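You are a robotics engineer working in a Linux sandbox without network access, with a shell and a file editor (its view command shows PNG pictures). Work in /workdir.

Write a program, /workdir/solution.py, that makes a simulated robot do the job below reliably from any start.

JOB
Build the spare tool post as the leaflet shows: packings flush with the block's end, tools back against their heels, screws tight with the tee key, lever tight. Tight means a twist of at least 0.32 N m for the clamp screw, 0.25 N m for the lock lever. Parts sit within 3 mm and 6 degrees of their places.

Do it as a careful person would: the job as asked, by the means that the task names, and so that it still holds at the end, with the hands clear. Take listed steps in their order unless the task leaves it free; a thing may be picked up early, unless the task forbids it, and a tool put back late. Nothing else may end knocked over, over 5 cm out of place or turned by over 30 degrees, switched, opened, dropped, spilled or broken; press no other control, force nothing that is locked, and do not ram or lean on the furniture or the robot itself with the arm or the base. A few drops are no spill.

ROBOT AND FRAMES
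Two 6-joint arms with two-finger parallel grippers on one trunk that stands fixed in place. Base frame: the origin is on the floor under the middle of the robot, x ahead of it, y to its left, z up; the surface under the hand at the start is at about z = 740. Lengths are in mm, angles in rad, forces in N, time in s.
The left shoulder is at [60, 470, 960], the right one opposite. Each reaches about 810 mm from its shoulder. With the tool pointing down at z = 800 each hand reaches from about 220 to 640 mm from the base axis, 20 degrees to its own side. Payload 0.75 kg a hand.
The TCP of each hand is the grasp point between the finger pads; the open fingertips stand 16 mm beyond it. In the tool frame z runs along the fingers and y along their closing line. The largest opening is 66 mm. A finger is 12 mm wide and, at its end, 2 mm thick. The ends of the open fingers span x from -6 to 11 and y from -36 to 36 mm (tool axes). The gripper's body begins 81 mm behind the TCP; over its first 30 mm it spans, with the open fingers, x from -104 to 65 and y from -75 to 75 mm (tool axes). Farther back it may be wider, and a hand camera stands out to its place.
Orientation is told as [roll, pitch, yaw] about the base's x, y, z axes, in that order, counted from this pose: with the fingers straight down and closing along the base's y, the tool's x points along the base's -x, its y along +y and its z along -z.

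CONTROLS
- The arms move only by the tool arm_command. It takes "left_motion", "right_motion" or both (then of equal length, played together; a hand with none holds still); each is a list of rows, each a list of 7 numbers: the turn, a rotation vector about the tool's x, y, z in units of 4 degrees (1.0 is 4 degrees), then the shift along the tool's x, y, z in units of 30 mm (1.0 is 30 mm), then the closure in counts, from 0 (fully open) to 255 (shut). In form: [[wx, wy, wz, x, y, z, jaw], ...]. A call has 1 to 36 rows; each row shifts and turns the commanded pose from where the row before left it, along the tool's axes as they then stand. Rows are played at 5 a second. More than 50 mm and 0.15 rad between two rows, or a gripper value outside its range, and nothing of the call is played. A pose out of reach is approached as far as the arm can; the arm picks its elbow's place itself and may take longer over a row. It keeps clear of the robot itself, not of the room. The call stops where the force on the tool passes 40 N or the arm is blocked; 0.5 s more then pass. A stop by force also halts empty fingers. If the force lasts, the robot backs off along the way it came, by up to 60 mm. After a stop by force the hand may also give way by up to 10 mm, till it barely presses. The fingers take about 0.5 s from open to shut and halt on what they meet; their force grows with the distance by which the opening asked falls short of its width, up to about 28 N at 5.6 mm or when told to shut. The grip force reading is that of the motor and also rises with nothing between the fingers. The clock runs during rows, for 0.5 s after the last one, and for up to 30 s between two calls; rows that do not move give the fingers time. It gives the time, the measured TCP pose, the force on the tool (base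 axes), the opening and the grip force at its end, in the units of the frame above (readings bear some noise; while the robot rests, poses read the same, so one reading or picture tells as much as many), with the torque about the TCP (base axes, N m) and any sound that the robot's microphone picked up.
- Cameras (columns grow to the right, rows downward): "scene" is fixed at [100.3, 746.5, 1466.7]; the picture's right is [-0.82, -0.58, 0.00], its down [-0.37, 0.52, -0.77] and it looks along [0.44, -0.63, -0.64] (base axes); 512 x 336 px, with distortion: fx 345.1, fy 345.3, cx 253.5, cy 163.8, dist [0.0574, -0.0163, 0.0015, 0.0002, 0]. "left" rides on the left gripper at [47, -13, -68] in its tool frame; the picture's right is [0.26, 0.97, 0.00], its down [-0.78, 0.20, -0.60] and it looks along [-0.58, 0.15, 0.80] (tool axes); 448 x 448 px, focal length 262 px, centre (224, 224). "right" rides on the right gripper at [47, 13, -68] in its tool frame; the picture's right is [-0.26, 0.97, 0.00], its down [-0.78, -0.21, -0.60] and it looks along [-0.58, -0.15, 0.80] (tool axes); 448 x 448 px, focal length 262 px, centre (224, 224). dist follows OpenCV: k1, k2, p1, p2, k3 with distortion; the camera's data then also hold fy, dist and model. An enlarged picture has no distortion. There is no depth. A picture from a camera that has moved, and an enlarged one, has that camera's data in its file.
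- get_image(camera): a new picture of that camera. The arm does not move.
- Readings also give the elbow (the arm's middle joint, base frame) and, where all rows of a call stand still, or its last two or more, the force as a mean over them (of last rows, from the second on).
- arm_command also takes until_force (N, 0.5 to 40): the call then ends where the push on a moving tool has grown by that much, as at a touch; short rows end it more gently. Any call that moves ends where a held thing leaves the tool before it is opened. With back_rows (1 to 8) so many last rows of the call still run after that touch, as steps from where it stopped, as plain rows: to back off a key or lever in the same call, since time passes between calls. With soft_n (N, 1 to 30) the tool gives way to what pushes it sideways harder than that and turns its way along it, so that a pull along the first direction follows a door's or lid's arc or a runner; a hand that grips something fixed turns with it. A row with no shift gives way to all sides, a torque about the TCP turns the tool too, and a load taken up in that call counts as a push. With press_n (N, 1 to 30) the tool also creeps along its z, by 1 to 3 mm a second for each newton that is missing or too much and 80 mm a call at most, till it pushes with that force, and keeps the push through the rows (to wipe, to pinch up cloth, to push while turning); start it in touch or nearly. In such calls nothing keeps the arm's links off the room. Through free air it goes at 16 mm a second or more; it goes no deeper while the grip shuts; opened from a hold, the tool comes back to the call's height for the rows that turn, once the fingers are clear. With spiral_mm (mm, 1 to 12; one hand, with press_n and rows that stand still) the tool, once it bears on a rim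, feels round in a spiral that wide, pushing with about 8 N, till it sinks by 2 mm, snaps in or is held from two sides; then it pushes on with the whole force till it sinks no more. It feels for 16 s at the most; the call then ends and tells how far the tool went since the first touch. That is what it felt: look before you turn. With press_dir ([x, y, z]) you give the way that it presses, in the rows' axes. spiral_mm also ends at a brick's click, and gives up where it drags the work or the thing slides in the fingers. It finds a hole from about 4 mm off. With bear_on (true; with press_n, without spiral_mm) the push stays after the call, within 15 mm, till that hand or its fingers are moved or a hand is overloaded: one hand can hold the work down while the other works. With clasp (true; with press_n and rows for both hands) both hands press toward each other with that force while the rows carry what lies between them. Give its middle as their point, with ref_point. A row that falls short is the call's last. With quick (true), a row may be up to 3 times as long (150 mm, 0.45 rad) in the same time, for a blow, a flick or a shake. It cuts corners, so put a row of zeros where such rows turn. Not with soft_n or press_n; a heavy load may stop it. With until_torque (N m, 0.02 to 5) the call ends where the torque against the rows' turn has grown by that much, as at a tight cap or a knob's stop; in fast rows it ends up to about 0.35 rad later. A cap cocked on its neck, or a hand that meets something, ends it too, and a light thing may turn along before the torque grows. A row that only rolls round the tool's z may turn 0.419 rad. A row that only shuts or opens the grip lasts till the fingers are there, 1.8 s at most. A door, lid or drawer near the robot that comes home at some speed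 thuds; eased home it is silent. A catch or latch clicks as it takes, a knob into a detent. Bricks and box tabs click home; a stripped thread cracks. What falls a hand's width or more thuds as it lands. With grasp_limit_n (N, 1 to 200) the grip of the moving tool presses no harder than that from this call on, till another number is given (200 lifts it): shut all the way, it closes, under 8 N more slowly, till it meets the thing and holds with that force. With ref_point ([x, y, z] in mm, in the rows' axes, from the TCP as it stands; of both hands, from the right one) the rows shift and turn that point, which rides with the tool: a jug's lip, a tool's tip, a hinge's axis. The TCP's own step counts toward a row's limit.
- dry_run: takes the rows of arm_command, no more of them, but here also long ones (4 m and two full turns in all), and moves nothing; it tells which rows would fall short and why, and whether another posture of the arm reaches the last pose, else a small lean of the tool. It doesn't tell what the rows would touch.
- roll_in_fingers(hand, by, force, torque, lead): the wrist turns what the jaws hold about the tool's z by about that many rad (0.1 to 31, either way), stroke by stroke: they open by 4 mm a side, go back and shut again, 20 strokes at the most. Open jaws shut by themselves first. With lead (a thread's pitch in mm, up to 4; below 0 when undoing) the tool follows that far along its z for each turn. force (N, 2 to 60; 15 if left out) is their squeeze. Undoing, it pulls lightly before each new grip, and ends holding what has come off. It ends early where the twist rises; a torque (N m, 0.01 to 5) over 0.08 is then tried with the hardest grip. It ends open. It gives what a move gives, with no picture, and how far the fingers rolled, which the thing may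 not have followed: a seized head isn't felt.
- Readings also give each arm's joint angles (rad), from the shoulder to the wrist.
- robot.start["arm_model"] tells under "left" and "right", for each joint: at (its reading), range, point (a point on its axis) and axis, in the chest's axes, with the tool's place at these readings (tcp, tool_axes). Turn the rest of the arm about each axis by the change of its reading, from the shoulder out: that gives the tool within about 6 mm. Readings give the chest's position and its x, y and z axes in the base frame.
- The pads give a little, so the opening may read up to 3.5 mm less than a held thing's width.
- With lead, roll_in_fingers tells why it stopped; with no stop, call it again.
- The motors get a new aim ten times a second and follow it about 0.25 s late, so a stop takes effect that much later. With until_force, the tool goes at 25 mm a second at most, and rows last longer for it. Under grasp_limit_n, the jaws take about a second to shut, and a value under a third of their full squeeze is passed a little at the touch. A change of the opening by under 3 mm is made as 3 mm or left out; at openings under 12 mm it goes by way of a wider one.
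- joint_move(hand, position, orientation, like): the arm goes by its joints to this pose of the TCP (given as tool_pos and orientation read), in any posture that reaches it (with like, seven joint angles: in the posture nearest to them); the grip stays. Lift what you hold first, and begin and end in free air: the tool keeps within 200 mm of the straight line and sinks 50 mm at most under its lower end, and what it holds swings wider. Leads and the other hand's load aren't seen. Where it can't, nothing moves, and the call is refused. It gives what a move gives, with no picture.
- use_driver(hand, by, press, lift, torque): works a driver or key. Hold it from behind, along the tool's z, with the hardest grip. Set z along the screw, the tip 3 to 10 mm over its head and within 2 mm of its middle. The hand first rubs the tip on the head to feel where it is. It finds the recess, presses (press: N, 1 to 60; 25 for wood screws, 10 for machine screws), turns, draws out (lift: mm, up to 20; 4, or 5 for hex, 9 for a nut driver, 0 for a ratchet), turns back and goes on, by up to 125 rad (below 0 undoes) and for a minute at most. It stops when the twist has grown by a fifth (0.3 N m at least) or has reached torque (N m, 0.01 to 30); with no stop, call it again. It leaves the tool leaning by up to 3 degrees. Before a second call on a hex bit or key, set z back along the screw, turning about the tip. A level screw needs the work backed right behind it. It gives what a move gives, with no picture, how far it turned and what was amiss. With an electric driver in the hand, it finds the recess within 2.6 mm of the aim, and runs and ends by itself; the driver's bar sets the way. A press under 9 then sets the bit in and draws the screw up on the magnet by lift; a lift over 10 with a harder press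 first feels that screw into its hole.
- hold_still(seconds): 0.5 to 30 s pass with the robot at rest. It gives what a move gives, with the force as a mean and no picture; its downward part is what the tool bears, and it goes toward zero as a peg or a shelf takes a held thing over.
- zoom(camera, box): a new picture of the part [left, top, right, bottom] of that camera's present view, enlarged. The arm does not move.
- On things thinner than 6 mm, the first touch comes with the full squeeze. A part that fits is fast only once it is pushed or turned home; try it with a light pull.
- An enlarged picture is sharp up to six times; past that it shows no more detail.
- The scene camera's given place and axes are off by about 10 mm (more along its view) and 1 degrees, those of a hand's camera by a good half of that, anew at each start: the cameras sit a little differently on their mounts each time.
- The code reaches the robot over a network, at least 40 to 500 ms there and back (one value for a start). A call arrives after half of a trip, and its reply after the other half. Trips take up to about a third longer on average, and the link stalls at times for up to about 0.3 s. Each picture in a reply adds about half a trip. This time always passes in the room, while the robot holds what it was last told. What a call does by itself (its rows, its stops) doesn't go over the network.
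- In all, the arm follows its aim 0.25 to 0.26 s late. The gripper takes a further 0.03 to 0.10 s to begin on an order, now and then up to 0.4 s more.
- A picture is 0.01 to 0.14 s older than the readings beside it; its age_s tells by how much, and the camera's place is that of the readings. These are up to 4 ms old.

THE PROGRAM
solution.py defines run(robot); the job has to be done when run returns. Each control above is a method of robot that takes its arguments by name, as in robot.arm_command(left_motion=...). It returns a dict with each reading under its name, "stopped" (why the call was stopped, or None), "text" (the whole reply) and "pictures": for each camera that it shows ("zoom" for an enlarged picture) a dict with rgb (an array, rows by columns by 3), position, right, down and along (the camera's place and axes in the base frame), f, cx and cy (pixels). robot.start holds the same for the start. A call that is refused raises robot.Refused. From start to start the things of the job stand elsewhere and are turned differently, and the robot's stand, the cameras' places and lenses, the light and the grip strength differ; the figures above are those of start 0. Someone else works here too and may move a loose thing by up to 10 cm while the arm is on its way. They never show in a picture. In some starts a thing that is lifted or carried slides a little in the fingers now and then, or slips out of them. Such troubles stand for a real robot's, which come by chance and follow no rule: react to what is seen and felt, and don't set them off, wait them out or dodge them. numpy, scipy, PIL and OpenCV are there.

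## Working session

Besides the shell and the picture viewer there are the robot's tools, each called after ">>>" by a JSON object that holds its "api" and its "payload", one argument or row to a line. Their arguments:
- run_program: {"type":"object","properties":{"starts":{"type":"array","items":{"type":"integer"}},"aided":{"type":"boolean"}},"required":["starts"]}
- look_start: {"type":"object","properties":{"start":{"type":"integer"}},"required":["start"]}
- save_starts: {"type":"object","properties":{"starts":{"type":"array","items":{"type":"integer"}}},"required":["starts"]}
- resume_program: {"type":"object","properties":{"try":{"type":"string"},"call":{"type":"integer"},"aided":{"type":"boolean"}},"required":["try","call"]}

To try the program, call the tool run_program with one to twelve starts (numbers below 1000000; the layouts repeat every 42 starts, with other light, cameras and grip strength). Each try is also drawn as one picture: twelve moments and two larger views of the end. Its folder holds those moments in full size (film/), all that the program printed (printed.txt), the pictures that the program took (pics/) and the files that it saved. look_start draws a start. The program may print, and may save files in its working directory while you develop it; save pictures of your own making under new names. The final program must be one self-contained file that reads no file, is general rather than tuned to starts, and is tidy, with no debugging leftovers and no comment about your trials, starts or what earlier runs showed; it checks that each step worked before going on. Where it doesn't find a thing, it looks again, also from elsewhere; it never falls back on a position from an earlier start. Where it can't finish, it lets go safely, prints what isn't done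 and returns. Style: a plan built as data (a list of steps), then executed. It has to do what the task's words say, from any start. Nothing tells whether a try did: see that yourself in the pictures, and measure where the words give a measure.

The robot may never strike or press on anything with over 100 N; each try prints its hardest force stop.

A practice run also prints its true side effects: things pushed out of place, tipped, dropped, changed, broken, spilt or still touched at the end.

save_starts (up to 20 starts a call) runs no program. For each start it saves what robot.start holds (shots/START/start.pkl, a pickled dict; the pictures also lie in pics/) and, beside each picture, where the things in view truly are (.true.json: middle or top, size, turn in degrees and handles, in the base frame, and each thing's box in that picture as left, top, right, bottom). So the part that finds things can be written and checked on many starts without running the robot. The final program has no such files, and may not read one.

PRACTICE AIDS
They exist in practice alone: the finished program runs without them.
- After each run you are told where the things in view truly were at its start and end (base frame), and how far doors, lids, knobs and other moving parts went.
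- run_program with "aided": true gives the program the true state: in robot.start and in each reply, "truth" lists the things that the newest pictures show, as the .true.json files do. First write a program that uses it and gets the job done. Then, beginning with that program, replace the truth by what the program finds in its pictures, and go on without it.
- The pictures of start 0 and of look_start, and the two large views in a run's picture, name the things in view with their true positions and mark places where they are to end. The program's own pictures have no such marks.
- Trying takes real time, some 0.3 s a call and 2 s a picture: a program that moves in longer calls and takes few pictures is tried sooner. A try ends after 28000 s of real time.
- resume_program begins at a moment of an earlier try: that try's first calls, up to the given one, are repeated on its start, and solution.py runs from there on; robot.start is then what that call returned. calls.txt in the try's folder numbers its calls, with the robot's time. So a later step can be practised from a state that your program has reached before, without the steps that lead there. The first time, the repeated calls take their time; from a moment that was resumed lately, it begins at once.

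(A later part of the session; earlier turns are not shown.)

```bash
cd /workdir && cat src/9_turn.py
```

```text
# ---------------------------------------------------------------- screws

PITCH, LEAD_IN, SCREW_TRAVEL = 1.25, 6.6, 14.5
AJAR = 20


def start_thread(cell, kind, number, base, hole, lead_in):
    """Stands a screw or the lever in the plain mouth of its thread, and gives it a first part of a turn."""
    mouth, angles = base.pose @ at(*hole - lead_in * Z), np.arange(1, 5) * 12 * DEG
    arm, T = fetch(cell, kind, lambda t: [Stance(cell, t, mouth, [at(z=16), *swept(mouth, angles[:2])], turns(36))])
    thing, turn = arm.held, pose(inv(base.pose) @ T)

    def over(height):
        return base.pose @ at(*hole + height * Z) @ turn

    def free(U):
        return arm.leeway(U) > 0 and room(gripper_shape(round(arm.width + SPARE)), U, cell.obstacles()) > 0.8

    cell.travel(arm, over(16) @ inv(thing.in_hand))
    for _ in range(6):
        gauge(cell, arm, thing, base)
        off = gap(over(3), thing.pose)
        say('   over', off[:3] / DEG, off[3:])
        bring(arm, over(3))
        if length(off[3:5]) > 2.5 or length(off[:3]) > 3 * DEG:
            continue
        for height in (-2, -lead_in - 1):
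            arm.glide(over(height) @ inv(thing.in_hand), step=2, free=False)
            arm.settle(over(height) @ inv(thing.in_hand), thing.in_hand[:3, 3], 0.8, 1.6, tries=2, free=False)
        gauge(cell, arm, thing, base)
        say('   in', G(thing.pose, over(0)))
        if apply(inv(over(0)), thing.pose[:3, 3])[2] < 1.8 - lead_in:
            way = [over(-lead_in - 2) @ rz(-angle) @ inv(thing.in_hand) for angle in (0, *angles)]
            arm.glide(way[0], *itertools.takewhile(free, way[1:]), free=False)
            thing.mounted, cell.fitted[kind, number] = True, thing
            let_go(arm, 20)
            gauge(cell, arm, thing, base)
            say('   started', G(thing.pose, over(0)), tr(kind, thing.middle, 40))
            return
        bring(arm, over(5))
    raise Trouble(f'the {kind} does not go onto its thread')


def plan_strokes(cell, screw, head, sinking):
    """The arm, the tool pose at the start of the best stroke of the wrist round a head, and that stroke's angle."""
    rolls, points, best = np.arange(-160, 161, 10) * DEG, cell.obstacles(screw), (0, None)
    points = points[(length(points - head) < 190) & (points[:, 2] > head[2] - 22)]
    for tilt, arm, swing in itertools.product(np.arange(5, 46, 5) * DEG, cell.arms, np.arange(-60, 61, 20) * DEG):
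        T, worth = at(*head) @ tool_axes(arm.azimuth(head) + swing, tilt) @ at(z=-12.5), 1 - tilt / 2
        if 0.1 * worth < best[0] or arm.leeway(T) < 0.05 or arm.joints(T)[2] < 0.85:
            continue
        rolled = T @ np.array([rz(roll) for roll in rolls])
        fine = (arm.leeway(rolled) > 0.05) & (abs(rolled[:, 2, 1]) < 0.58)
        for z in (-sinking, 0):
            fine[fine] = [room(gripper_shape(AJAR), at(z=z) @ U, points) > 2.8 for U in rolled[fine]]
        turned = np.unwrap(heading(rolled[:, :3, 1].T))
        for first, span in itertools.product(range(len(rolls)), range(2, 15)):
            gain = (turned[first] - turned[min(first + span, len(rolls) - 1)]) / (span + 12) * worth
            if gain > best[0] and first + span < len(rolls) and fine[first:first + span + 1].all():
                best = gain, (arm, rolled[first], rolls[span] - rolls[0])
    if best[1] is None:
        raise Trouble('no hand can turn the screw')
    return best[1]


def twirl(cell, screw, head, sinking, more):
    """Turns a head with strokes of the wrist while it sinks by so much, and on for some more mm of thread."""
    arm, T, span = plan_strokes(cell, screw, head, sinking)
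    say('   strokes', arm.side, round(180 - lean(T) / DEG), round(span / DEG), arm.joints(T))
    cell.travel(arm, T @ rz(span / 2) @ at(z=-40), AJAR)
    arm.glide(T @ rz(span / 2) @ at(z=-8), step=8)
    arm.settle(T @ rz(span / 2), 12.5 * Z, 0.7, 1.0)
    arm.roll(-span / 2)
    arm.send()
    for sunk in np.arange(0, sinking + more, 0.75 * span * PITCH / (2 * np.pi)):
        start = at(z=-min(sunk, sinking)) @ T
        arm.settle(start, 12.5 * Z, 0.9, 1.0, tries=2)
        for opening, angle in ((0, span), (AJAR, -span)):
            arm.set_jaw(opening)
            arm.queue(arm.command)
            arm.roll(angle)
        try:
            arm.send(grasp_limit_n=8)
        except Slip:
            arm.grip(AJAR)
            arm.glide(start)
    arm.glide(arm.pose @ at(z=-40), free=False)
    return arm


def run_down(cell, screw, hole):
    """Turns a screw with the fingers until it stands on the tool."""
    block, last = cell.block, False
    for _ in range(10):
        left = apply(inv(block.pose), screw.pose[:3, 3])[2] - hole[2] + SCREW_TRAVEL
        say('   ran', round(left, 2), tr('screw', screw.middle), parts())
        if last and left < 0.45:
            return
        last = left < 2
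        sinking = max(left, 0) if last else 0.58 * left
        head = apply(block.pose, hole + (27 - SCREW_TRAVEL + max(left, 0)) * Z)
        arm = twirl(cell, screw, head, sinking, 0.6 * last)
        gauge(cell, arm, screw, block, [screw.pose @ at(z=-sinking * k) for k in (0.5, 1)])
    raise Trouble('the screw does not run down')


# ---------------------------------------------------------------- the key

SOCKET = Shape().line(*3.53 * circle(6), 3.53 * X)
HEAD_TOP = (30 - SCREW_TRAVEL) * Z
SEARCH = np.concatenate([[0 * X], circle(6), 1.7 * circle(12)[1::2], 2 * circle(6), 2.8 * circle(18)])
SCREW_TWIST, PRIED, BACKLASH = 0.9, 2.0, 12 * DEG


def find_socket(cell, number):
    """Notes how the hexagon in a screw's head is turned in the block, by a look from above."""
    block, hole = cell.block, SCREW_HOLES[number]
    top = apply(block.pose, hole + HEAD_TOP)
    for arm in cell.arms:
        if arm.held:
            cell.travel(arm, cell.home(arm))
    arm = cell.nearest_arm(top)
    for swing in (0, 0.6, -0.6):
        if cell.look_from_above(arm, top, 170, swing):
            view = cell.view(arm, np.concatenate([apply(block.pose, block.shape.corners), [top]]), 1.0)
            view.target = top
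            anchor(cell, [view], cell.slide)
            if remeasure(cell, [view], block):
                anchor(cell, [view], block)
            view.blockers = view.hands + [(cell.slide.shape, cell.slide.pose)]
            starts = [view.slid(SOCKET, block.pose @ at(*hole + HEAD_TOP) @ rz(a * DEG), 12) for a in range(0, 60, 10)]
            fit = max((refine(SOCKET, T, belief((0.1, 0.1, 5), 0.5), [view], (5, 3, 2, 1.3, 1)) for T in starts),
                      key=lambda f: f.score)
            say('   socket', round(fit.score, 2), fit.points, P(inv(block.pose) @ fit.pose), ktr(top))
            if fit.score > 0.75 and fit.points >= 9:
                cell.sockets[number] = heading((inv(block.pose) @ fit.pose)[:3, 0])
                return
    raise Trouble('the socket of the screw is not seen')


def swing(arm, place, G):
    """The widest range of yaws through which an arm can turn the upright key with the grasp G."""
    T = at(*place) @ np.array(turns(72) * 2) @ G
    q = inverse(arm.side, T)
    fine = (arm.leeway(T) > 0.02) & (abs(q - np.roll(q, 1, 0)).max(1) < 0.5)
    runs = np.array(list(itertools.accumulate(fine, lambda n, f: (n + 1) * f, initial=0)))
    return (runs.argmax() - np.array([runs.max(), 1])) * 5 * DEG


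def take_key(cell, costs):
    """Takes the key and passes it on until it is held in a way that has a finite cost."""
    key, widths = cell.locate('key'), grasps('key')[1]
    start = Stance(cell, key, key.pose)
    arm = take(cell, start, *start.best(np.minimum(costs - costs.min(), np.where(widths < 10, 10, 20))))
    cell.key_yaw = heading(key.pose[:3, 0]) if cell.key_yaw is None else cell.key_yaw
    return regrip(cell, arm, costs)


def key_in_hand(cell, costs):
    holder = next((arm for arm in cell.arms if arm.held), None)
    return regrip(cell, holder, costs) if holder else take_key(cell, costs)


def turning_costs(cell):
    """Finite costs for the arms and the grasps on the key's bar that turn it farthest over all the screws."""
    (G, widths, _), heads = grasps('key'), apply(cell.slide.pose, np.add(SCREW_HOLES, HEAD_TOP + 3 * Z))
    costs = np.full((2, len(G)), np.inf)
    for (a, arm), g in itertools.product(enumerate(cell.arms), np.flatnonzero(widths > 10)):
        span = min(np.ptp(swing(arm, head, G[g])) for head in heads)
        costs[a, g] = 20 / np.clip(span, 0.1, 2.0)
    say('   spans', 20 / costs.min(1) / DEG)
    return np.where(costs < costs.min() + 1, costs, np.inf)


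def sink(arm, aim, spacing):
    """Lowers the key's tip into a hole at aim(), trying all round till it sinks."""
    for offset in spacing * SEARCH:
        T = at(*offset) @ aim()
        bring(arm, at(z=2.5) @ T, sideways=0.4)
        h = gap(arm.pose @ arm.held.in_hand, T)[3:]
        wiggle = [at(z=-7) @ T @ rz(turn * DEG) @ inv(arm.held.in_hand) for turn in (0, 6, -6, 0)]
        for way in (wiggle[:1], wiggle[1:]):
            arm.glide(*way, step=1.5, free=False)
            say('   peck', offset, h, G(arm.pose @ arm.held.in_hand, T))
            if (arm.pose @ arm.held.in_hand)[2, 3] < T[2, 3] - 2.8:
                return T
        draw_out(arm, T @ rz(-6 * DEG), 12 * DEG)
    raise Trouble('the key does not go in')


def draw_out(arm, T, easing):
    """Lifts the key out of a socket at T, turning it back so that it comes free."""
    for low, high in ((0, easing), (easing + 6 * DEG, 0), (-6 * DEG, easing)):
        way = [at(z=z) @ T @ rz(turn) for z, turn in ((-3, low), (3, (low + high) / 2), (10, high), (10, easing / 2))]
        arm.glide(*[U @ inv(arm.held.in_hand) for U in way], step=3, turn=0.05, free=False)
        arm.check_hold()
        if (arm.pose @ arm.held.in_hand)[2, 3] > T[2, 3] + 5:
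            return
        say('   stuck', G(arm.pose @ arm.held.in_hand, T))
    raise Trouble('the key sticks in the socket')


def wrench(arm, T, span):
    """Turns the key on from T in small steps; tells whether its twist has grown so that it pries the fingers."""
    slack, angle, effort = arm.opening, 0.0, 0.0
    while angle < span and effort < 1:
        angle = min(span, angle + (2 if effort > 0.45 else 6) * DEG)
        arm.glide(T @ rz(-angle) @ inv(arm.held.in_hand), free=False)
        effort = max((arm.opening - slack) / PRIED, arm.reply[arm.side + '_ft_torque'][2] / SCREW_TWIST)
        say('      wrench', round(angle / DEG), *FT(arm), arm.opening)
    return effort >= 1


def tighten(cell, number):
    """Turns a screw with the key, which is set in anew after each stroke, until the twist is there."""
    if number not in cell.sockets:
        find_socket(cell, number)
    arm = key_in_hand(cell, turning_costs(cell))
    key, block, hole, yaw = arm.held, cell.block, SCREW_HOLES[number], cell.sockets.pop(number)

    def aim():
        gauge(cell, arm, key, block)
        say('   ', G(key.pose, block.pose @ place), ktr(key.pose[:3, 3]))
        return block.pose @ place

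    for _ in range(10):
        low, high = swing(arm, apply(block.pose, hole + HEAD_TOP), inv(key.in_hand)) - heading(block.pose[:3, 0])
        high = min(high, (low + high) / 2 + 55 * DEG)
        yaw = high - (high - yaw) % (60 * DEG)
        place = at(*hole + HEAD_TOP) @ rz(yaw)
        cell.travel(arm, at(z=10) @ block.pose @ place @ inv(key.in_hand))
        T = sink(arm, aim, 1.2)
        cell.make_room(arm, [arm.joints(T @ rz(-a) @ inv(key.in_hand)) for a in np.linspace(0, yaw - low, 8)])
        tight = wrench(arm, at(z=-7) @ T, yaw - low)
        eased = T @ rz(heading((inv(T) @ arm.pose @ key.in_hand)[:3, 0]) + 8 * DEG * tight)
        draw_out(arm, eased, BACKLASH)
        if tight:
            return
        yaw = heading((inv(block.pose) @ eased)[:3, 0]) + BACKLASH
    raise Trouble('the screw does not get tight')


def stow_key(cell):
    """Stands the key in its block, turned as it was."""
    stand = cell.locate('key block')
    key = next((arm.held for arm in cell.arms if arm.held), None) or cell.locate('key')
    away = at(*80 * unit((shoulder('right') - stand.middle) * [1, 1, 0]) + 45 * Z)

    def home():
        return at(*apply(stand.pose, 6 * Z)) @ rz(cell.key_yaw)

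    arm = key_in_hand(cell, Stance(cell, key, home(), [at(z=15), at(z=40), away], turns(1)).verified())
    cell.travel(arm, away @ home() @ inv(arm.held.in_hand))
    view = cell.view(arm)
    find_in_hand(arm, [cell.aimed(view, arm.held)])
    guess = cell.aimed(view, stand).slid(stand.shape, stand.pose, 20, level=True)
    if not remeasure(cell, [view], stand, [guess]):
        raise Trouble('the block of the key is not where it was')
    say('   stand', P(stand.pose), P(guess), P(arm.held.pose), ktr())
    cell.travel(arm, at(z=36) @ home() @ inv(arm.held.in_hand))
    T = sink(arm, lambda: at(z=28) @ home(), 1.7)
    arm.glide(at(z=-28) @ T @ inv(arm.held.in_hand), step=4, free=False)
    say('   down', G(arm.pose @ arm.held.in_hand, home()))
    let_go(arm)


def square_block(cell):
    """Turns the block, which the key has swung against its pin, back to the middle of its play."""
    tool, block = cell.fitted['tool', 0], cell.block
    examine(cell, tool, block)
    for _ in range(3):
        yaw = heading((inv(cell.slide.pose) @ block.pose)[:3, 0])
        say('   yaw', yaw / DEG, parts())
        if abs(yaw) < 2 * DEG:
            return
        motion, = swept(block.pose, [1.3 * yaw])
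        clamped = [(t, inv(block.pose) @ t.pose) for (kind, _), t in cell.fitted.items() if kind in COUNTS]
        gauge(cell, shift(cell, tool, motion), tool, block)
        for thing, place in clamped:
            thing.pose = block.pose @ place
    if abs(heading((inv(cell.slide.pose) @ block.pose)[:3, 0])) > 5.5 * DEG:
        raise Trouble('the block does not stand square')


# ---------------------------------------------------------------- the lever

LEVER_PITCH, LEVER_LEAD_IN, LEVER_SEAT, LEVER_TWIST = 1.5, 4.0, 83.6, 0.85


def crank(cell, lever, count):
    """Pushes the handle round with the shut fingers, for so many turns or until it resists."""
    here = inv(cell.slide.pose) @ lever.pose
    first, height = heading(here[:3, 0]) + 55 * DEG, here[2, 3]

    def pin(axes, angle):
        sunk = max(LEVER_SEAT, height - LEVER_PITCH * angle / (2 * np.pi))
        return at(*apply(cell.slide.pose @ rz(first - angle), (48, 0, sunk + 34.5))) @ axes @ at(-2, 0, 2)

    azimuths = {arm: arm.azimuth(cell.slide.pose[:3, 3]) for arm in cell.arms}
    options = [(arm, tool_axes(azimuths[arm], tilt * DEG), tilt) for arm in cell.arms for tilt in range(5, 60, 5)]
    cost, arm, axes = min(((strain(arm, [pin(axes, a) for a in np.arange(12) * 30 * DEG]) + tilt / 12, arm, axes)
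                           for arm, axes, tilt in options), key=lambda option: option[0])
    if cost == np.inf:
        raise Trouble('no hand can push the lever round')
    cell.travel(arm, pin(axes, 0) @ at(z=-45), 0)
    angles = np.arange(0, 2 * np.pi * count + 55 * DEG, 20 * DEG)
    cell.make_room(arm, [arm.joints(pin(axes, a)) for a in angles[:18]])
    arm.glide(pin(axes, 0), step=8)
    quick = 1 + max(0, int(18 * (height - LEVER_SEAT - 1.0) / LEVER_PITCH))
    for way in [angles[:quick], *angles[quick:, None]]:
        arm.follow([arm.joints(pin(axes, a)) for a in way], free=False)
        lag = gap(pin(axes, way[-1]), arm.pose)[3:]
        say('      crank', round(way[-1] / DEG), lag)
        if length(lag) > 14:
            break
    arm.glide(arm.pose @ at(z=-50), free=False)
    sunk = max(LEVER_SEAT, height - LEVER_PITCH * way[-1] / (2 * np.pi))
    lever.pose = cell.slide.pose @ at(z=sunk) @ rz(first - way[-1])
    gauge(cell, arm, lever, cell.slide, [lever.pose @ turn for turn in turns(18)] + [lever.pose @ at(z=height - sunk)])
    say('   cranked', P(inv(cell.slide.pose) @ lever.pose), tr('lever', lever.middle, 60))


def run_lever_down(cell, lever):
    for _ in range(5):
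        left = apply(inv(cell.slide.pose), lever.pose[:3, 3])[2] - LEVER_SEAT
        if left < 0.7:
            return
        crank(cell, lever, (left + 0.4) / LEVER_PITCH)
    raise Trouble('the lever does not run down')


def tighten_lever(cell):
    """Pulls the handle round, grip after grip, until the twist about the stud is there."""
    lever, by_handle = cell.fitted['lever', 0], np.where(grasps('lever')[1] < 10, 0, np.inf)
    for _ in range(12):
        stances = {span: Stance(cell, lever, lever.pose, swept(lever.pose, np.linspace(0, span * DEG, 5)))
                   for span in (96, 72, 48, 24)}
        span = min(stances, key=lambda span: (stances[span].costs + by_handle).min() + 400 / span)
        a, g = stances[span].best(by_handle)
        arm, angle, twist_felt = cell.arms[a], 0, 0.0
        close_on(cell, arm, lever, lever.pose, g)
        T = lever.pose
        while angle < span and twist_felt < LEVER_TWIST:
            angle += 4 if twist_felt > LEVER_TWIST / 2 else 8
            arm.glide(T @ rz(-angle * DEG) @ inv(lever.in_hand), free=False)
            force, torque = (np.array(arm.reply[arm.side + reading]) for reading in ('_contact_force', '_ft_torque'))
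            twist_felt = torque[2] + np.cross(arm.pose[:3, 3] - T[:3, 3], force)[2] / 1000
            say('      pull', angle, round(twist_felt, 2), G(arm.pose @ lever.in_hand, T @ rz(-angle * DEG)), *FT(arm), arm.opening)
        arm.check_hold()
        let_go(arm)
        lever.pose = T @ rz(heading((inv(T) @ lever.pose)[:3, 0]))
        gauge(cell, arm, lever, cell.slide, [lever.pose @ rz(back * DEG) for back in (10, 20)])
        say('   pulled', P(inv(cell.slide.pose) @ lever.pose), tr('lever', lever.middle, 60))
        if twist_felt >= LEVER_TWIST:
            return
    raise Trouble('the lever does not get tight')
```

```bash
cd /workdir && cat src/2_vision.py src/4_find.py
```

```text
# ---------------------------------------------------------------- models and how they are fitted to pictures

class Shape:
    """A union of convex solids, with the edges that a camera sees on them."""

    def __init__(self):
        self.solids, self.lines, self.rims, self.rods, self.sampled = [], [], [], [], {}

    def hull(self, corners, paint='steel'):
        self.solids.append((ConvexHull(corners), paint))
        return self

    def line(self, *corners):
        self.lines += [np.array(pair, float) for pair in zip(corners, corners[1:])]
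        return self

    def rim(self, centre, radius, normal=Z):
        self.rims.append((along(normal, centre), radius))
        return self

    def box(self, low, high, paint='steel', edges='xyz'):
        corners = np.array(list(itertools.product(*zip(low, high))), float)
        for a, b in itertools.combinations(corners, 2):
            if (a != b).sum() == 1 and 'xyz'[(a != b).argmax()] in edges:
                self.line(a, b)
        return self.hull(corners, paint)

    def rounded_box(self, low, high, radius, paint):
        inner = Shape().box(np.add(low, radius), np.subtract(high, radius))
        self.rods += [(along(b - a, a), length(b - a), radius) for a, b in inner.lines]
        bulges = radius * unit(np.array(list(itertools.product((-1, -0.4, 0, 0.4, 1), repeat=3))))
        return self.hull((inner.corners[:, None] + bulges).reshape(-1, 3), paint)

    def rod(self, start, end, radius, paint='steel', rims=(0, 1)):
        T, height = along(np.subtract(end, start), start), length(np.subtract(end, start))
        self.rods.append((T, height, radius))
        self.rims += [(T @ at(z=k * height), radius) for k in rims]
        return self.hull(np.concatenate([apply(T @ at(z=z), radius * circle(16)) for z in (0, height)]), paint)

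    def planes(self):
        faces = [np.unique(hull.equations.round(6), axis=0) for hull, _ in self.solids]
        return np.concatenate(faces), np.cumsum([0] + [len(f) for f in faces[:-1]])

    def corners(self):
        return np.concatenate([hull.points[hull.vertices] for hull, _ in self.solids])

    def middle(self):
        return (self.corners.min(0) + self.corners.max(0)) / 2

    def radius(self):
        return length(self.corners - self.middle).max()

    def skin(self):
        """Points all over the surface, and the paint of each."""
        points, paints = [], []
        for hull, paint in self.solids:
            found, step = [], np.clip(np.cbrt(hull.volume) / 10, 1.5, 5 if self.radius < 200 else 10)
            for triangle in hull.points[hull.simplices]:
                n = int(2 * length(triangle - triangle[[1, 2, 0]]).max() / step) + 1
                i, j = np.triu_indices(n + 1)
                found.append(np.stack([i, j - i, n - j], 1) @ triangle / n)
            found = np.concatenate(found)
            points.append(found[np.unique(np.floor(found / step + 0.01), axis=0, return_index=True)[1]])
            paints += [paint] * len(points[-1])
        return np.concatenate(points), np.array(paints)

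    def distance(self, points):
        """How far each point is outside the shape (less than the true distance near corners)."""
        planes, firsts = self.planes
        return np.maximum.reduceat(points @ planes[:, :3].T + planes[:, 3], firsts, 1).min(1)

    def hides(self, eye, points, inset=0.25):
        planes, firsts = self.planes
        near = points @ planes[:, :3].T + planes[:, 3] + inset
        fall = near - (planes[:, :3] @ eye + planes[:, 3] + inset)
        cut = near / np.where(abs(fall) < 1e-9, 1e-9, fall)
        enter = np.maximum.reduceat(np.where(fall > -1e-9, cut, 0), firsts, 1)
        leave = np.minimum.reduceat(np.where(fall > -1e-9, 1, cut), firsts, 1)
        return (np.maximum(enter, 0) < np.minimum(leave, 1)).any(1)

    def edges(self, eye, step):
        """Points on the edges that the shape itself leaves in sight, and the edges' directions."""
        step = 1.4 ** round(np.log(step) / np.log(1.4))
        if step not in self.sampled:
            pieces = [sample_line(a, b, step) for a, b in self.lines]
            for T, radius in self.rims:
                ring = circle(max(8, int(2 * np.pi * radius / step)))
                pieces.append((apply(T, radius * ring), np.cross(Z, ring) @ T[:3, :3].T))
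            self.sampled[step] = [tuple(np.concatenate(part) for part in zip(*pieces))]
        pieces = list(self.sampled[step])
        for T, height, radius in self.rods:
            e = apply(inv(T), eye)
            for side in (-1, 1):
                foot = T @ rz(heading(e) + side * np.arccos(min(1, radius / length(e[:2]))))
                pieces.append(sample_line(*apply(foot, [[radius, 0, 0], [radius, 0, height]]), step))
        points, directions = (np.concatenate(part) for part in zip(*pieces))
        seen = ~self.hides(eye, points) if self.solids else np.ones(len(points), bool)
        return points[seen], directions[seen]


def circle(n):
    a = np.arange(n) * 2 * np.pi / n
    return np.stack([np.cos(a), np.sin(a), 0 * a], 1)


def sample_line(a, b, step):
    n = max(1, int(length(b - a) / step))
    return a + np.outer((np.arange(n) + 0.5) / n, b - a), np.tile(unit(b - a), (n, 1))


MARGIN = 60
TINTS = {'table': [(0.3, 0.1), (0.45, 0.16)], 'steel': [(0.06, 0.04), (0.14, 0.16)],
         'brass': [(0.23, 0.6), (0.08, 0.4)], 'wood': [(0.28, 0.4)], 'bronze': [(0.52, 0.42), (0.65, 0.6)],
         'green': [(-0.45, 0.4)], 'red': [(0.8, 0.12)]}
PAINTS = [*TINTS, 'dark']


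def edge_strength(across, lengthwise):
    g = np.maximum(across - 1.5 * lengthwise, 0) ** 2
    return g / (g + 0.025 ** 2)


class View:
    """A picture with the pose of its camera, and the (shape, pose) pairs that may block its sight."""

    def __init__(self, picture, camera, blockers=()):
        self.rgb, self.f, self.camera, self.blockers = picture['rgb'], picture['f'], camera, list(blockers)
        self.centre = np.array([picture['cx'], picture['cy']]) - 0.5
        smooth = cv2.GaussianBlur(self.rgb.astype(np.float32), (0, 0), 1.0)
        level = cv2.GaussianBlur(smooth.mean(2), (0, 0), 5)[..., None] + 14
        self.gx, self.gy = (cv2.Sobel(smooth, cv2.CV_32F, *d, scale=1 / 8) / level for d in ((1, 0), (0, 1)))

    def pixels(self, points):
        P = apply(inv(self.camera), points)
        return self.centre + self.f * P[..., :2] / np.maximum(P[..., 2:], 1)

    def ground(self, pixels, height):
        """Where the rays through these pixels meet a level plane."""
        flat = (np.asarray(pixels, float) - self.centre) / self.f
        rays = flat @ self.camera[:3, :2].T + self.camera[:3, 2]
        return self.camera[:3, 3] + rays * (height - self.camera[2, 3]) / np.minimum(rays[..., 2:], -0.05)

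    def sees(self, points):
        u, eye = self.pixels(points), self.camera[:3, 3]
        seen = ((u > 2) & (u < len(self.rgb) - 3)).all(1) & ((points - eye) @ self.camera[:3, 2] > 15)
        for shape, T in self.blockers:
            rays, middle = points[seen] - eye, apply(T, shape.middle) - eye
            if (length(np.cross(unit(rays), middle)) < shape.radius).any():
                seen[seen] = ~shape.hides(apply(inv(T), eye), apply(inv(T), points[seen]))
        return seen

    def outline(self, shape, T, spacing=7):
        """The points of a shape's edges in sight, their pixels and the edges' normals there."""
        eye = apply(inv(T), self.camera[:3, 3])
        points, directions = shape.edges(eye, max(0.5, spacing * length(eye) / self.f))
        points = apply(T, points)
        seen = self.sees(points)
        points, directions = points[seen], directions[seen] @ T[:3, :3].T
        u = self.pixels(points)
        return points, u, unit(self.pixels(points + 0.01 * directions) - u)[:, ::-1] * [1, -1]

    def crossings(self, u, normals, reach):
        """The picture's edges met along each normal: how far away they are and how clear."""
        steps, tangents = np.arange(-reach, reach + 1), normals[:, ::-1] * [1, -1]
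        gx = gy = 0
        for aside in (-1.5, 0, 1.5):
            where = ((u + aside * tangents)[:, None] + steps[:, None] * normals[:, None]).astype(np.float32)
            gx, gy = (s + cv2.remap(g, where, None, cv2.INTER_LINEAR) / 3 for s, g in ((gx, self.gx), (gy, self.gy)))
        across, lengthwise = (length(gx * d[:, None, :1] + gy * d[:, None, 1:]) for d in (normals, tangents))
        a, b, c = across[:, :-2], across[:, 1:-1], across[:, 2:]
        offsets = steps[1:-1] + np.clip((a - c) / np.minimum(2 * (a - 2 * b + c), -1e-9), -0.5, 0.5)
        return offsets, np.where((b >= a) & (b > c), edge_strength(b, lengthwise[:, 1:-1]), 0)

    def edge_maps(self):
        """For eight directions, how near each pixel is to an edge with that normal."""
        maps = []
        for c, s, _ in circle(16)[:8]:
            g = edge_strength(length(self.gx * c + self.gy * s), length(self.gy * c - self.gx * s))
            maps.append(cv2.GaussianBlur(cv2.dilate(g.astype(np.float32), np.ones((3, 3))), (0, 0), 1.5))
        return np.pad(maps, ((0, 0), (MARGIN, MARGIN), (MARGIN, MARGIN)))

    def paints(self):
        """How much each pixel looks like each paint, by the logarithms of red / green and green / blue."""
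        logs = np.log(cv2.GaussianBlur(self.rgb.astype(np.float32), (0, 0), 1.0) + 18)
        u, v, level = logs[..., 0] - logs[..., 1], logs[..., 1] - logs[..., 2], logs[..., 0]
        misfit = np.array([np.min([(u - a) ** 2 + (v - b) ** 2 for a, b in tints], 0) for tints in TINTS.values()])
        like = np.exp((misfit.min(0) - misfit) / 0.01)
        like /= like.sum(0)
        glare = like[1] * (self.rgb[..., 1] > 225) / 2
        like[1:3] += [-glare, glare]
        usual = np.average(level, weights=like[0] + 1e-6)
        return np.dstack([*like, like[1] * np.clip(0.5 + 3 * (usual - level), 0, 1)])

    def silhouette(self, *placed):
        """For each pixel, the number of the paint that the (shape, pose) pairs put there, else 0."""
        mask = np.zeros(self.rgb.shape[:2], np.uint8)
        for shape, T in placed:
            for hull, paint in shape.solids:
                corners = apply(T, hull.points)
                if ((corners - self.camera[:3, 3]) @ self.camera[:3, 2]).max() > 15:
                    outline = cv2.convexHull(np.int32(8 * self.pixels(corners)))
                    cv2.fillConvexPoly(mask, outline, PAINTS.index(paint), shift=3)
        return mask

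    def clear(self):
        """The pixels that no blocker covers."""
        return cv2.erode(np.uint8(self.silhouette(*self.blockers) == 0), np.ones((5, 5)), borderValue=0)

    def scale(self, point):
        """Pixels to the mm at a point."""
        return self.f / length(point - self.camera[:3, 3])

    def overlap(self, shape, T):
        """How well a shape covers its paints, and leaves none of them uncovered close by."""
        mask = self.silhouette((shape, T))
        near = cv2.dilate(mask, np.ones((int(16 * self.scale(apply(T, shape.middle))) | 1,) * 2))
        where = (near > 0) & (self.clear > 0)
        paints, inside = self.paints[where], mask[where] > 0
        like = 0.6 * (1 - paints[:, 0]) + 0.4 * paints[np.arange(len(paints)), np.where(inside, mask[where], near[where])]
        return like[inside].sum() / (inside.sum() + like[~inside].sum() + 1)

    def best_shift(self, shape, T, reach):
        """The shift in pixels that lays a shape's edges best on the picture's, and how well."""
        points, u, normals = self.outline(shape, T, 8)
        total, reach = 0, int(min(reach, MARGIN))
        for (a, b), k in zip(u.round().astype(int) + MARGIN, np.round(heading(normals.T) * 8 / np.pi).astype(int) % 8):
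            total = total + self.edge_maps[k, b - reach:b + reach + 1:2, a - reach:a + reach + 1:2]
        if len(u) == 0:
            return np.zeros(2), 0.0
        return np.array(np.unravel_index(total.argmax(), total.shape))[::-1] * 2 - reach, total.max() / (len(u) + 5)

    def slid(self, shape, T, reach, level=False):
        """A pose moved across the picture, or on its level, to where its edges fit best."""
        middle = apply(T, shape.middle if shape.solids else np.zeros(3))
        shift, _ = self.best_shift(shape, T, reach)
        if level:
            return at(*self.ground(self.pixels(middle) + shift, middle[2]) - middle) @ T
        return at(*self.camera[:3, :2] @ shift * apply(inv(self.camera), middle)[2] / self.f) @ T


@dataclass
class Fit:
    pose: np.ndarray
    information: np.ndarray
    score: float
    points: int


def refine(shape, start, prior, views, widths=(8, 5, 3, 2, 1.3, 1), pivot=None):
    """Fits a shape's edges to the views.  The prior tells how well start is known, about the pivot."""
    to_pivot = np.eye(4) if pivot is None else at(*apply(inv(start), pivot))
    first = T = start @ to_pivot
    for width in widths:
        rows, offsets, strengths = [], [], []
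        for view in views:
            points, u, normals = view.outline(shape, T @ inv(to_pivot))
            if len(points) < 3:
                continue
            P = apply(inv(view.camera), points)
            pull = view.f / P[:, 2:] * np.c_[normals, -(normals * P[:, :2]).sum(1) / P[:, 2]] @ view.camera[:3, :3].T
            rows.append(np.c_[np.cross(points - T[:3, 3], pull), pull])
            for store, found in zip((offsets, strengths), view.crossings(u, normals, int(3 * width + 2))):
                store.append(found)
        if sum(map(len, rows)) < 8:
            return Fit(start, np.zeros((6, 6)), 0.0, 0)
        J, offsets, strengths = (np.concatenate(part) for part in (rows, offsets, strengths))
        step, so_far = np.zeros(6), gap(T, first)
        for _ in range(4):
            votes = strengths * np.exp(-0.5 * ((offsets - (J @ step)[:, None]) / width) ** 2)
            total = votes.sum(1)
            weights = total / (total + 0.25) / (2 * width) ** 2
            information = J.T @ (J * weights[:, None])
            wanted = (votes * offsets).sum(1) / (total + 1e-9)
            step = np.linalg.solve(information + prior, J.T @ (weights * wanted) - prior @ so_far)
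        T = nudge(T, step)
    score = (strengths * np.exp(-0.5 * ((offsets - (J @ step)[:, None]) / 1.5) ** 2)).max(1).mean()
    return Fit(T @ inv(to_pivot), information, score, len(J))



# ---------------------------------------------------------------- finding loose things

LAYERS = np.array([3, 9, 15, 22, 30, 42, 100])
CELL = 2.0


class Chart:
    """The paints that some views show on level grids over a part of the table."""

    def __init__(self, views, low, high):
        self.views, self.low, self.struck = views, np.asarray(low, float), []
        axes = [np.arange(a, b, CELL) for a, b in zip(low, high)]
        self.places = np.stack(np.meshgrid(*axes, [TABLE], indexing='ij'), -1)[:, :, 0]
        sums = np.zeros((len(LAYERS), *self.places.shape[:2], len(PAINTS)), np.float32)
        for view in views:
            K = np.array([[view.f, 0, view.centre[0]], [0, view.f, view.centre[1]], [0, 0, 1]])
            rays = np.dstack([*np.indices(view.clear.shape)[::-1], view.clear * 0 + 1]) @ np.linalg.inv(K).T
            steep = np.maximum(-unit(rays) @ view.camera[2, :3], 0)
            weighted = np.float32(view.paints * (view.clear * steep ** 4)[..., None])
            for layer, height in zip(sums, LAYERS):
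                grid = np.array([[0, CELL, low[0]], [CELL, 0, low[1]], [0, 0, TABLE + height], [0, 0, 1]])
                layer += cv2.warpPerspective(weighted, K @ inv(view.camera)[:3] @ grid, layer.shape[1::-1],
                                             flags=cv2.WARP_INVERSE_MAP | cv2.INTER_NEAREST)
        total = sums[..., :len(TINTS)].sum(3, keepdims=True)
        self.paints = sums / (total + 1e-6)
        self.looks = ((total > 0) - self.paints[..., :1] + self.paints) / 2
        bare = cv2.erode(np.uint8(self.paints[0, ..., 0] > 0.8), np.ones((7, 7)))
        patches = [c for c in cv2.findContours(bare, cv2.RETR_EXTERNAL, cv2.CHAIN_APPROX_SIMPLE)[0] if cv2.contourArea(c) > 150]
        self.table = cv2.fillConvexPoly(bare * 0, cv2.convexHull(np.concatenate(patches)), 1) if patches else bare + 1
        self.open = {paint: self.table.copy() for paint in PAINTS}

    def strike(self, shape, T):
        """Takes a thing that is accounted for out of the search."""
        self.struck.append((shape, T))
        for hull, paint in shape.solids:
            outline = cv2.convexHull(np.int32((apply(T, hull.points)[:, 1::-1] - self.low[::-1]) / CELL + 0.5))
            for struck in {paint} if paint == 'wood' else {paint, 'steel', 'dark'}:
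                cv2.polylines(cv2.fillConvexPoly(self.open[struck], outline, 0), [outline], True, 0, 4)

    def cells(self, points):
        index = np.round((points[..., :2] - self.low) / CELL).astype(int)
        return tuple(np.clip(index[..., k], 0, self.places.shape[k] - 1) for k in (0, 1))

    def guesses(self, kind, lie, count):
        """The poses at which a kind of thing, lying so, matches the paints best; each with its score."""
        points, layers, paints, weights = stencil(kind, lie)
        size, paint = int(SHAPES[kind].radius / CELL) | 1, np.bincount(paints).argmax()
        likely = cv2.blur(self.paints[np.bincount(layers).argmax(), ..., paint], (size, size)) > 0.12
        stride = 1 + size // 12
        seeds = self.places[::stride, ::stride][(likely & (self.open[PAINTS[paint]] > 0))[::stride, ::stride]]
        turns = 1 if is_round(kind) and lean(LIES[kind][lie]) < 0.1 else max(30, size // 4 * 2)
        yaws = np.arange(turns) * 2 * np.pi / turns
        scores = np.array([self.looks[(layers, *self.cells(seeds[:, None] + apply(rz(yaw), points)), paints)] @ weights
                           for yaw in yaws])
        found = []
        while len(found) < count and scores.max(initial=0) > 0.15:
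            turn, seed = np.unravel_index(scores.argmax(), scores.shape)
            found.append((scores[turn, seed] - 0.06 * (lie > 0), at(*seeds[seed]) @ rz(yaws[turn]) @ LIES[kind][lie]))
            scores[np.ix_(abs(wrap(yaws - yaws[turn])) < 20 * DEG, length(seeds - seeds[seed]) < 0.7 * size * CELL)] = 0
        return found

    def candidates(self, kind):
        """Poses of a kind of thing with their scores for paint, edges and outline, the best first."""
        shape, found = SHAPES[kind], []
        guesses = [g for lie in range(len(LIES[kind])) for g in self.guesses(kind, lie, 12 if kind == 'ring' else 5)]
        for score, T in sorted(guesses, key=lambda g: -g[0])[:14]:
            middle = apply(T, shape.middle)
            views = sorted(self.views, key=lambda v: -v.sees(apply(T, shape.corners)).mean() * v.scale(middle))[:2]
            T, looks = fit_lying(kind, T, views)
            if not any(same_place(shape, T, U) for other, U in self.struck if other is shape):
                found.append(((score + looks) / 3, T))
        return sorted(found, key=lambda f: -f[0])

    def pick_out(self, kind):
        """The pose of the clearest thing of a kind that is not yet accounted for, or None."""
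        for score, T in self.candidates(kind)[:1]:
            if score > 0.42:
                self.strike(SHAPES[kind], T)
                return turned_to_hole(T, self.views) if kind == 'ring' else T


def turned_to_hole(T, views):
    """A ring's pose, turned to where the views show its pin hole."""
    fits = [refine(PIN_HOLE, T @ turn, belief(0.1, 1.0), views, (3, 2, 1.3)) for turn in turns(36)]
    hole = apply(inv(T) @ max(fits, key=lambda f: f.score).pose, PIN)
    return T @ rz(heading(-hole))


def same_place(shape, A, B):
    a, b = (apply(T, shape.skin[0])[:, :2] for T in (A, B))
    return (KDTree(a).query(b)[0] < 4).mean() > 0.45


def is_round(kind):
    return kind in ('sleeve', 'collar', 'washer', 'screw')


@functools.lru_cache(None)
def stencil(kind, lie):
    """Points on top of a lying thing, which count for it, and points just round it, which count against it."""
    points, paints = SHAPES[kind].skin
    points = apply(LIES[kind][lie], points)
    layers = abs(points[:, 2:] - LAYERS).argmin(1)
    order = [k for k in np.argsort(-points[:, 2]) if abs(points[k, 2] - LAYERS[layers[k]]) < 7]
    top = np.array(order)[np.unique(np.round(points[order, :2] / 4), axis=0, return_index=True)[1]]
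    tree, rng = KDTree(points[top, :2]), np.random.default_rng(0)
    around = points[rng.choice(top, 4000), :2] + rng.uniform(-1, 1, (4000, 2)) * max(8, SHAPES[kind].radius / 8)
    distance, nearest = tree.query(around)
    inside, outside = rng.permutation(top)[:60], np.flatnonzero(distance > 4)[:60]
    like = np.concatenate([inside, top[nearest[outside]]])
    return (np.c_[np.concatenate([points[inside, :2], around[outside]]), 0 * like], layers[like],
            np.array([PAINTS.index(p) for p in paints[like]]),
            np.concatenate([np.full(len(inside), 1 / len(inside)), np.full(len(outside), -1 / len(outside))]))


def fit_lying(kind, T, views):
    """Fits a thing that lies about at T, and scores the fit.  Only a packing may lean on something."""
    shape = SHAPES[kind]
    scale = views[0].scale(apply(T, shape.middle))
    T = views[0].slid(shape, T, max(4, max(5, shape.radius / 10) * scale), level=True)
    prior = belief((8, 8, 8), (4, 4, 5)) if kind == 'packing' else belief((1, 1, 8), (4, 4, 1.5))
    T = refine(shape, T, prior, views, (6, 5, 4, 3, 2), apply(T, shape.middle)).pose
    fits = [(refine(shape, T, belief(0.7, 1.2), [view], (3, 2, 1.3), apply(T, shape.middle)), view) for view in views]
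    scores = [fit.score + view.overlap(shape, fit.pose) for fit, view in fits if fit.points]
    return T, np.mean(scores) if scores else 0.0
```

```bash
cd /workdir; cat L; cat tmp/g.py tmp/s.py tmp/mv.py tmp/th.py tmp/ed.py; cat exp/full.py; tail -40 exp/x21.py; ls runs | tail -20
```

```text
#!/bin/bash
# L runprefix [from_call [to_call]]
d=$(ls -d /workdir/runs/* | tail -1); [ -n "$1" ] && d=$(ls -d /workdir/runs/$1 /workdir/runs/$1_* 2>/dev/null | tail -1); echo $d
python - "$d/log.txt" "${2:-0}" "${3:-999999}" <<'PY'
import sys,re,os
a,b=int(sys.argv[2]),int(sys.argv[3]);n=0;tb=[]
for l in open(sys.argv[1]):
    l=re.sub(r'np.float64\(([-0-9.e]*)\)',r'\1',l.rstrip());m=re.match(r'\s*(\d+)\s+\d+s',l)
    if m: n=int(m[1])
    if not a<=n<=b: continue
    if not m:
        f=re.search(r'line \d+, in (\S+)',l)
        if f and f[1] not in('g','_f','attempt'): tb.append(f[1])
        if re.match(r'\S*(Trouble|Stop|Slip|Error|Refused)\S*:',l): print('   TB',','.join(tb),l.replace('<run_path>.','')[:110]);tb=[]
        continue
    if ' gauge [[' in l and not os.environ.get('A') or '== kept' in l or 'TROUBLE Traceback' in l: continue
    l=re.sub(r'\s+',' ',l).replace('[ ','[').replace(' ]',']').replace('; the commanded pose is now the measured one','').replace(' (the readings are from after the stop)','')
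    print(l[:int(os.environ.get('W',170))])
PY
import sys,glob;sys.path.insert(0,'/workdir/tmp')
exec(''.join(open(f).read() for f in sorted(glob.glob('/workdir/src/[0-9]_*.py'))))
import pickle
from mont import mont
np.set_printoptions(precision=2,suppress=True,linewidth=200)
def P(T): return f"[{T[0,3]:.1f} {T[1,3]:.1f} {T[2,3]:.1f} | "+' '.join(f'{a:.1f}' for a in Rotation.from_matrix(T[:3,:3]).as_euler('xyz',degrees=True))+']'
def load(run): return pickle.load(open(glob.glob(f'/workdir/runs/{run}/log.pkl')[0],'rb'))
def mk(l,cam=None):
    v=View(dict(rgb=cv2.imdecode(l['png'],1),f=l['f'],cx=l['c'][0],cy=l['c'][1]),l['camera'] if cam is None else cam,[(finger_shape(round(l['opening'])),l['pose'])]);v.log=l;return v
def draw(view,items,scale=1.5,gamma=.7,flip=True):
    im=cv2.resize((255*(view.rgb/255)**gamma).astype(np.uint8),None,fx=scale,fy=scale,interpolation=cv2.INTER_CUBIC)
    for k,(sh,T) in enumerate(items):
        for u in view.outline(sh,T,5)[1]: cv2.circle(im,tuple(np.round(((u+.5)*scale-.5)*8).astype(int)),7,[(0,255,255),(255,255,0),(255,0,255),(0,255,0)][k%4],-1,cv2.LINE_AA,3)
    return np.ascontiguousarray(im[::-1,::-1]) if flip else im
_d=open('/workdir/src/dev.py').read()
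exec('def restore'+_d.split('def restore')[1].split('def run')[0].replace("D.calls=s['call'];",""))
def state(run,name): return restore(None,pickle.load(open(glob.glob(f'/workdir/runs/{run}*/state_{name}.pkl')[0],'rb')))
# usage: s.py run tag|calls... : montage of views with their last fits per kind
exec(open('/workdir/tmp/g.py').read())
import os
run=sys.argv[1];L=load(run if 'start' in run else run+'*');sel=[]
for a in sys.argv[2:]:
    if a.isdigit(): sel+=[l for l in L if l['call']==int(a)]
    elif '-' in a and a[0].isdigit(): x,y=map(int,a.split('-'));sel+=[l for l in L if x<=l['call']<=y]
    else: sel+=[l for l in L if l['tag']==a]
ims=[];sc=float(os.environ.get('S',1))
for l in sel:
    last={}
    for f in l['fits']: last[f[0]]=f
    v=mk(l);items=[(SHAPES[k],v.camera@inv(f[5])@f[1]) for k,f in last.items() if k]
    ims.append(draw(v,[] if os.environ.get('N') else items,sc,float(os.environ.get('GM',.7))))
mont(ims,min(len(ims),int(os.environ.get('C',3))),'tmp/m.png',[f"{l['call']} {l['side']} {l['tag']}" for l in sel])
exec(open('/workdir/tmp/g.py').read())
M=pickle.load(open(glob.glob(f'/workdir/runs/{sys.argv[1]}/moves.pkl' if 'start' in sys.argv[1] else f'/workdir/runs/{sys.argv[1]}*/moves.pkl')[0],'rb'))
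a,b=map(int,sys.argv[2:4]);I=lambda v:' '.join(f'{x*1000:.0f}' for x in v);F=lambda v,n=1:' '.join(f'{x:.{n}f}' for x in v)
for m in M:
    if a<=m['call']<=b:
        s=m['side'];g=gap(forward(s,m['path'][-1]),forward(s,m['q']))
        print(m['call'],s[0],m['tag'],len(m['path']),'q',F(m['q'],2),'| short',I(m['path'][-1]-m['q']),'| mm',F(g[3:]),'| lead',I(m['lead']),'| F',F(m['W'][3:],0),'T',F(m['W'][:3]))
# th.py run name : history of the true places of things whose name holds the word
import pickle,sys,numpy as np
L=pickle.load(open(f'/workdir/runs/{sys.argv[1]}/log.pkl','rb'));seen=[];a,b=(map(int,sys.argv[3:5]) if len(sys.argv)>3 else (0,99999))
for l in L:
    for t in l['truth'] or []:
        if sys.argv[2] in t['name'] and a<=l['call']<=b and not any(np.abs(np.subtract(t['centre'],s)).max()<6 for s in seen):
            seen.append(t['centre']);print(l['call'],t['name'][-8:],[int(v) for v in t['centre']],int(t['yaw']),t['tilt'],end='; ')
print()
def sub(f,a,b,n=1):
    f='/workdir/src/'+f;s=open(f).read(); assert s.count(a)>=1,(f,a); open(f,'w').write(s.replace(a,b) if n==0 else s.replace(a,b,n))
def cut(f,a,b,new):
    f='/workdir/src/'+f;s=open(f).read(); i=s.index(a); j=s.index(b,i) if b else len(s); open(f,'w').write(s[:i]+new+s[j:])
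def experiment(robot):
    execute(robot, Cell(robot), PLAN)
import re
def row_to(A,B,jaw=0):
    d=gap(inv(A)@B,np.eye(4));return [*d[:3]/(4*DEG),*d[3:]/30,jaw]
def odd(r): return [l for l in r['text'].split('\n') if not re.match(r'(left_|right_|clock|chest)',l)]
def experiment(robot):
    c=Cell(robot);l,r=c.arms
    for a in c.arms: a.wake(c.home(a))
    out=[];rng=np.random.default_rng(1);first=True
    for k in range(8):
        while True:
            T=r.looking(np.array([rng.uniform(410,560),rng.uniform(-70,130),830]),rng.choice([230,290]),r.azimuth((500,30))+rng.uniform(-1.2,1.2),rng.uniform(25,55)*DEG,pixel=(0,-.36))
            if r.leeway(T)>.05 and T[2,3]>920: break
        r.follow(joint_line('right',r.q,r.joints(T)));r.wake(T)
        n=0
        while n<30:
            A=pose(tool_axes(l.azimuth(T[:3,3])+rng.uniform(-1,1),rng.uniform(0,65)*DEG,rng.uniform(-2,2)))
            target=apply(T,(0,0,-rng.uniform(0,150)));d=unit(rng.normal(size=3)+[0,.7,-.3]);off=A[:3,2]*rng.uniform(0,140)
            way=[pose(A,target+off+d*s) for s in np.arange(330,40,-8.5)]
            ok=[l.leeway(U)>.05 for U in way];gaps=[c.apart(l,l.joints(U)) for U in way]
            if gaps[0]<90 or min(gaps)>0 or not all(ok[:next(i for i,g in enumerate(gaps) if g<0)+1]): continue
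            rows=[row_to(a,b) for a,b in zip([l.command]+way,way)]
            try: t=robot.dry_run(left_motion=rows)['text']
            except robot.Refused as e: say('refused',e);n+=1;continue
            if first: say(t[:900]);first=False
            out.append((r.q.copy(),r.command.copy(),way,gaps,t));n+=1
    pickle.dump(out,open('dry.pkl','wb'))
    # fall short and come back
    r.wake(c.home(r));T=l.looking(np.array([450,100,740.]),330,-.5,.3);l.wake(T);l.glide(at(z=5)@T);l.glide(T);p=l.pose;say('before',G(l.pose,T))
    far=at(420,-100,0)@l.command;c0=l.command;l.queue(far);l.send();say(odd(l.reply),G(forward('left',l.q),far));l.queue(c0);l.send();say('back',odd(l.reply),G(l.pose,p))
    l.glide(at(z=5)@T);l.glide(T);say('again',G(l.pose,T),l.lead*1000)
    for k in range(2):
        A=l.aim(l.q,0);p=l.pose;t0=D.clock
        l.read(robot.joint_move(hand='left',position=A[:3,3],orientation=Rotation.from_matrix((A@ry(np.pi))[:3,:3]).as_euler('xyz'),like=np.insert(l.q,2,0)));l.command=A
        say('resync',G(l.pose,p),D.clock-t0,odd(l.reply))
        l.glide(at(z=5)@T);l.glide(T);say('again',G(l.pose,T),l.lead*1000)
045_start0
046_start0
047_start0
048_start0
049_start0
050_start0
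051_start0
052_start0
053_start0
054_start0
055_start0
056_start0
057_start0
058_start0
058_start1
058_start10
058_start11
058_start2
058_start7
059_start0
```

```bash
cd /workdir && cat runs/059_start0/log.txt | cut -c1-600; ./L 058_start10 1030 1100; python tmp/s.py 058_start10 1044-1085
```

```text
   5    10s every row is in reach
 262   155s before (rot [-0.08  0.31  0.12] mm [-1.16  0.77 -1.04])
 263   157s ['left hand out of reach, approached as far as the arm can: row 6 (row 6: the arm is stretched; short by 40.0 mm and 0.0 rad)', "left joints allow a turn about the tool's z of: [3.142, -2.793]"] (rot [0.39 0.68 0.05] mm [-180.36   41.43   -6.48])
 264   160s back ["left joints allow a turn about the tool's z of: [4.014, -1.92]"] (rot [-0.02 -0.64  0.25] mm [-173.48   39.98    2.72])
 265   165s Traceback (most recent call last):
  File "solution.py", line 2337, in run
    try: experiment(robot)
         ~~~~~~~~~~^^^^^^^
  File "solution.py", line 2420, in experiment
    l.glide(at(z=5)@T);l.glide(T);say('again',G(l.pose,T),l.lead*1000)
    ~~~~~~~^^^^^^^^^^^
  File "solution.py", line 892, in glide
    self.follow(self.line(*poses, step=step, turn=turn), free)
    ~~~~~~~~~~~^^^^^^^^^^^^^^^^^^^^^^^^^^^^^^^^^^^^^^^^^^^^^^^
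  File "solution.py", line 2344, in _f
    try: _follow(self,path,*a,**k)
         ~~~~~~~^^^^^^^^^^^^^^^^^^
  File "solution.py", line 880, in follow
    raise Trouble(f'the {self.side} arm does not get where it is sent')
<run_path>.Trouble: the left arm does not get where it is sent

 265   165s real 189 cpu 19
/workdir/runs/058_start10
1034 2358s off tool 1 [-1.11 -0.41 -1.1] [-0.05 0.02 0.21] (87.0, 0, [[-13.1, 21.3], [13.1, -21.3], [3.8, 22.2], [-2.9, -21.2]])
1034 2358s ##### look at the socket of screw 1
1037 2366s socket 0.86 12 [-14.2 21.2 57.5 | 0.0 -0.0 0.3] block[460, 29, 823]y87t0 e key[537, -321, 799]y-109t0
1037 2366s ##### look at the socket of screw 2
1039 2369s socket 0.87 12 [-14.1 -20.9 57.2 | -0.0 0.0 29.3] block[460, 29, 823]y87t0 e key[537, -321, 799]y-109t0
1039 2369s ##### look at the socket of screw 3
1041 2371s socket 0.87 12 [13.8 21.1 57.4 | -0.0 -0.0 0.3] block[460, 29, 823]y87t0 e key[537, -321, 799]y-109t0
1041 2371s ##### look at the socket of screw 4
1043 2374s socket 0.82 12 [14.0 -20.9 57.1 | 0.0 0.0 49.9] block[460, 29, 823]y87t0 e key[537, -321, 799]y-109t0
1043 2374s ##### tighten screw 1
1043 2374s spans [114.59 95.]
1047 2381s inspect key True [543.9 -312.5 746.0 | 0.5 -0.1 72.7] (rot [0.26 0.41 -0.05] mm [-0.63 0.34 0.41])
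   TB take,close_on Trouble: the key is not where it was
1053 2402s spans [114.59 95.]
1057 2409s inspect key True [545.3 -312.8 745.2 | -0.1 -0.1 72.9] (rot [-0.2 -0.59 0.21] mm [1.37 -0.27 -0.84])
   TB take,close_on Trouble: the key is not where it was
1063 2425s spans [114.59 95.]
1067 2432s inspect key True [544.5 -312.7 745.2 | 0.3 -0.1 72.8] (rot [0.13 0.43 -0.12] mm [-0.8 0.07 -0.])
   TB take,close_on Trouble: the key is not where it was
1073 2449s spans [114.59 95.]
1077 2457s inspect key True [544.4 -312.6 745.6 | 0.3 -0.1 72.8] (rot [0.01 -0.01 0.03] mm [-0.12 0.1 0.38])
   TB take,close_on,check_hold Slip: the key is not in the fingers
1094 2494s real 3003 cpu 156
```

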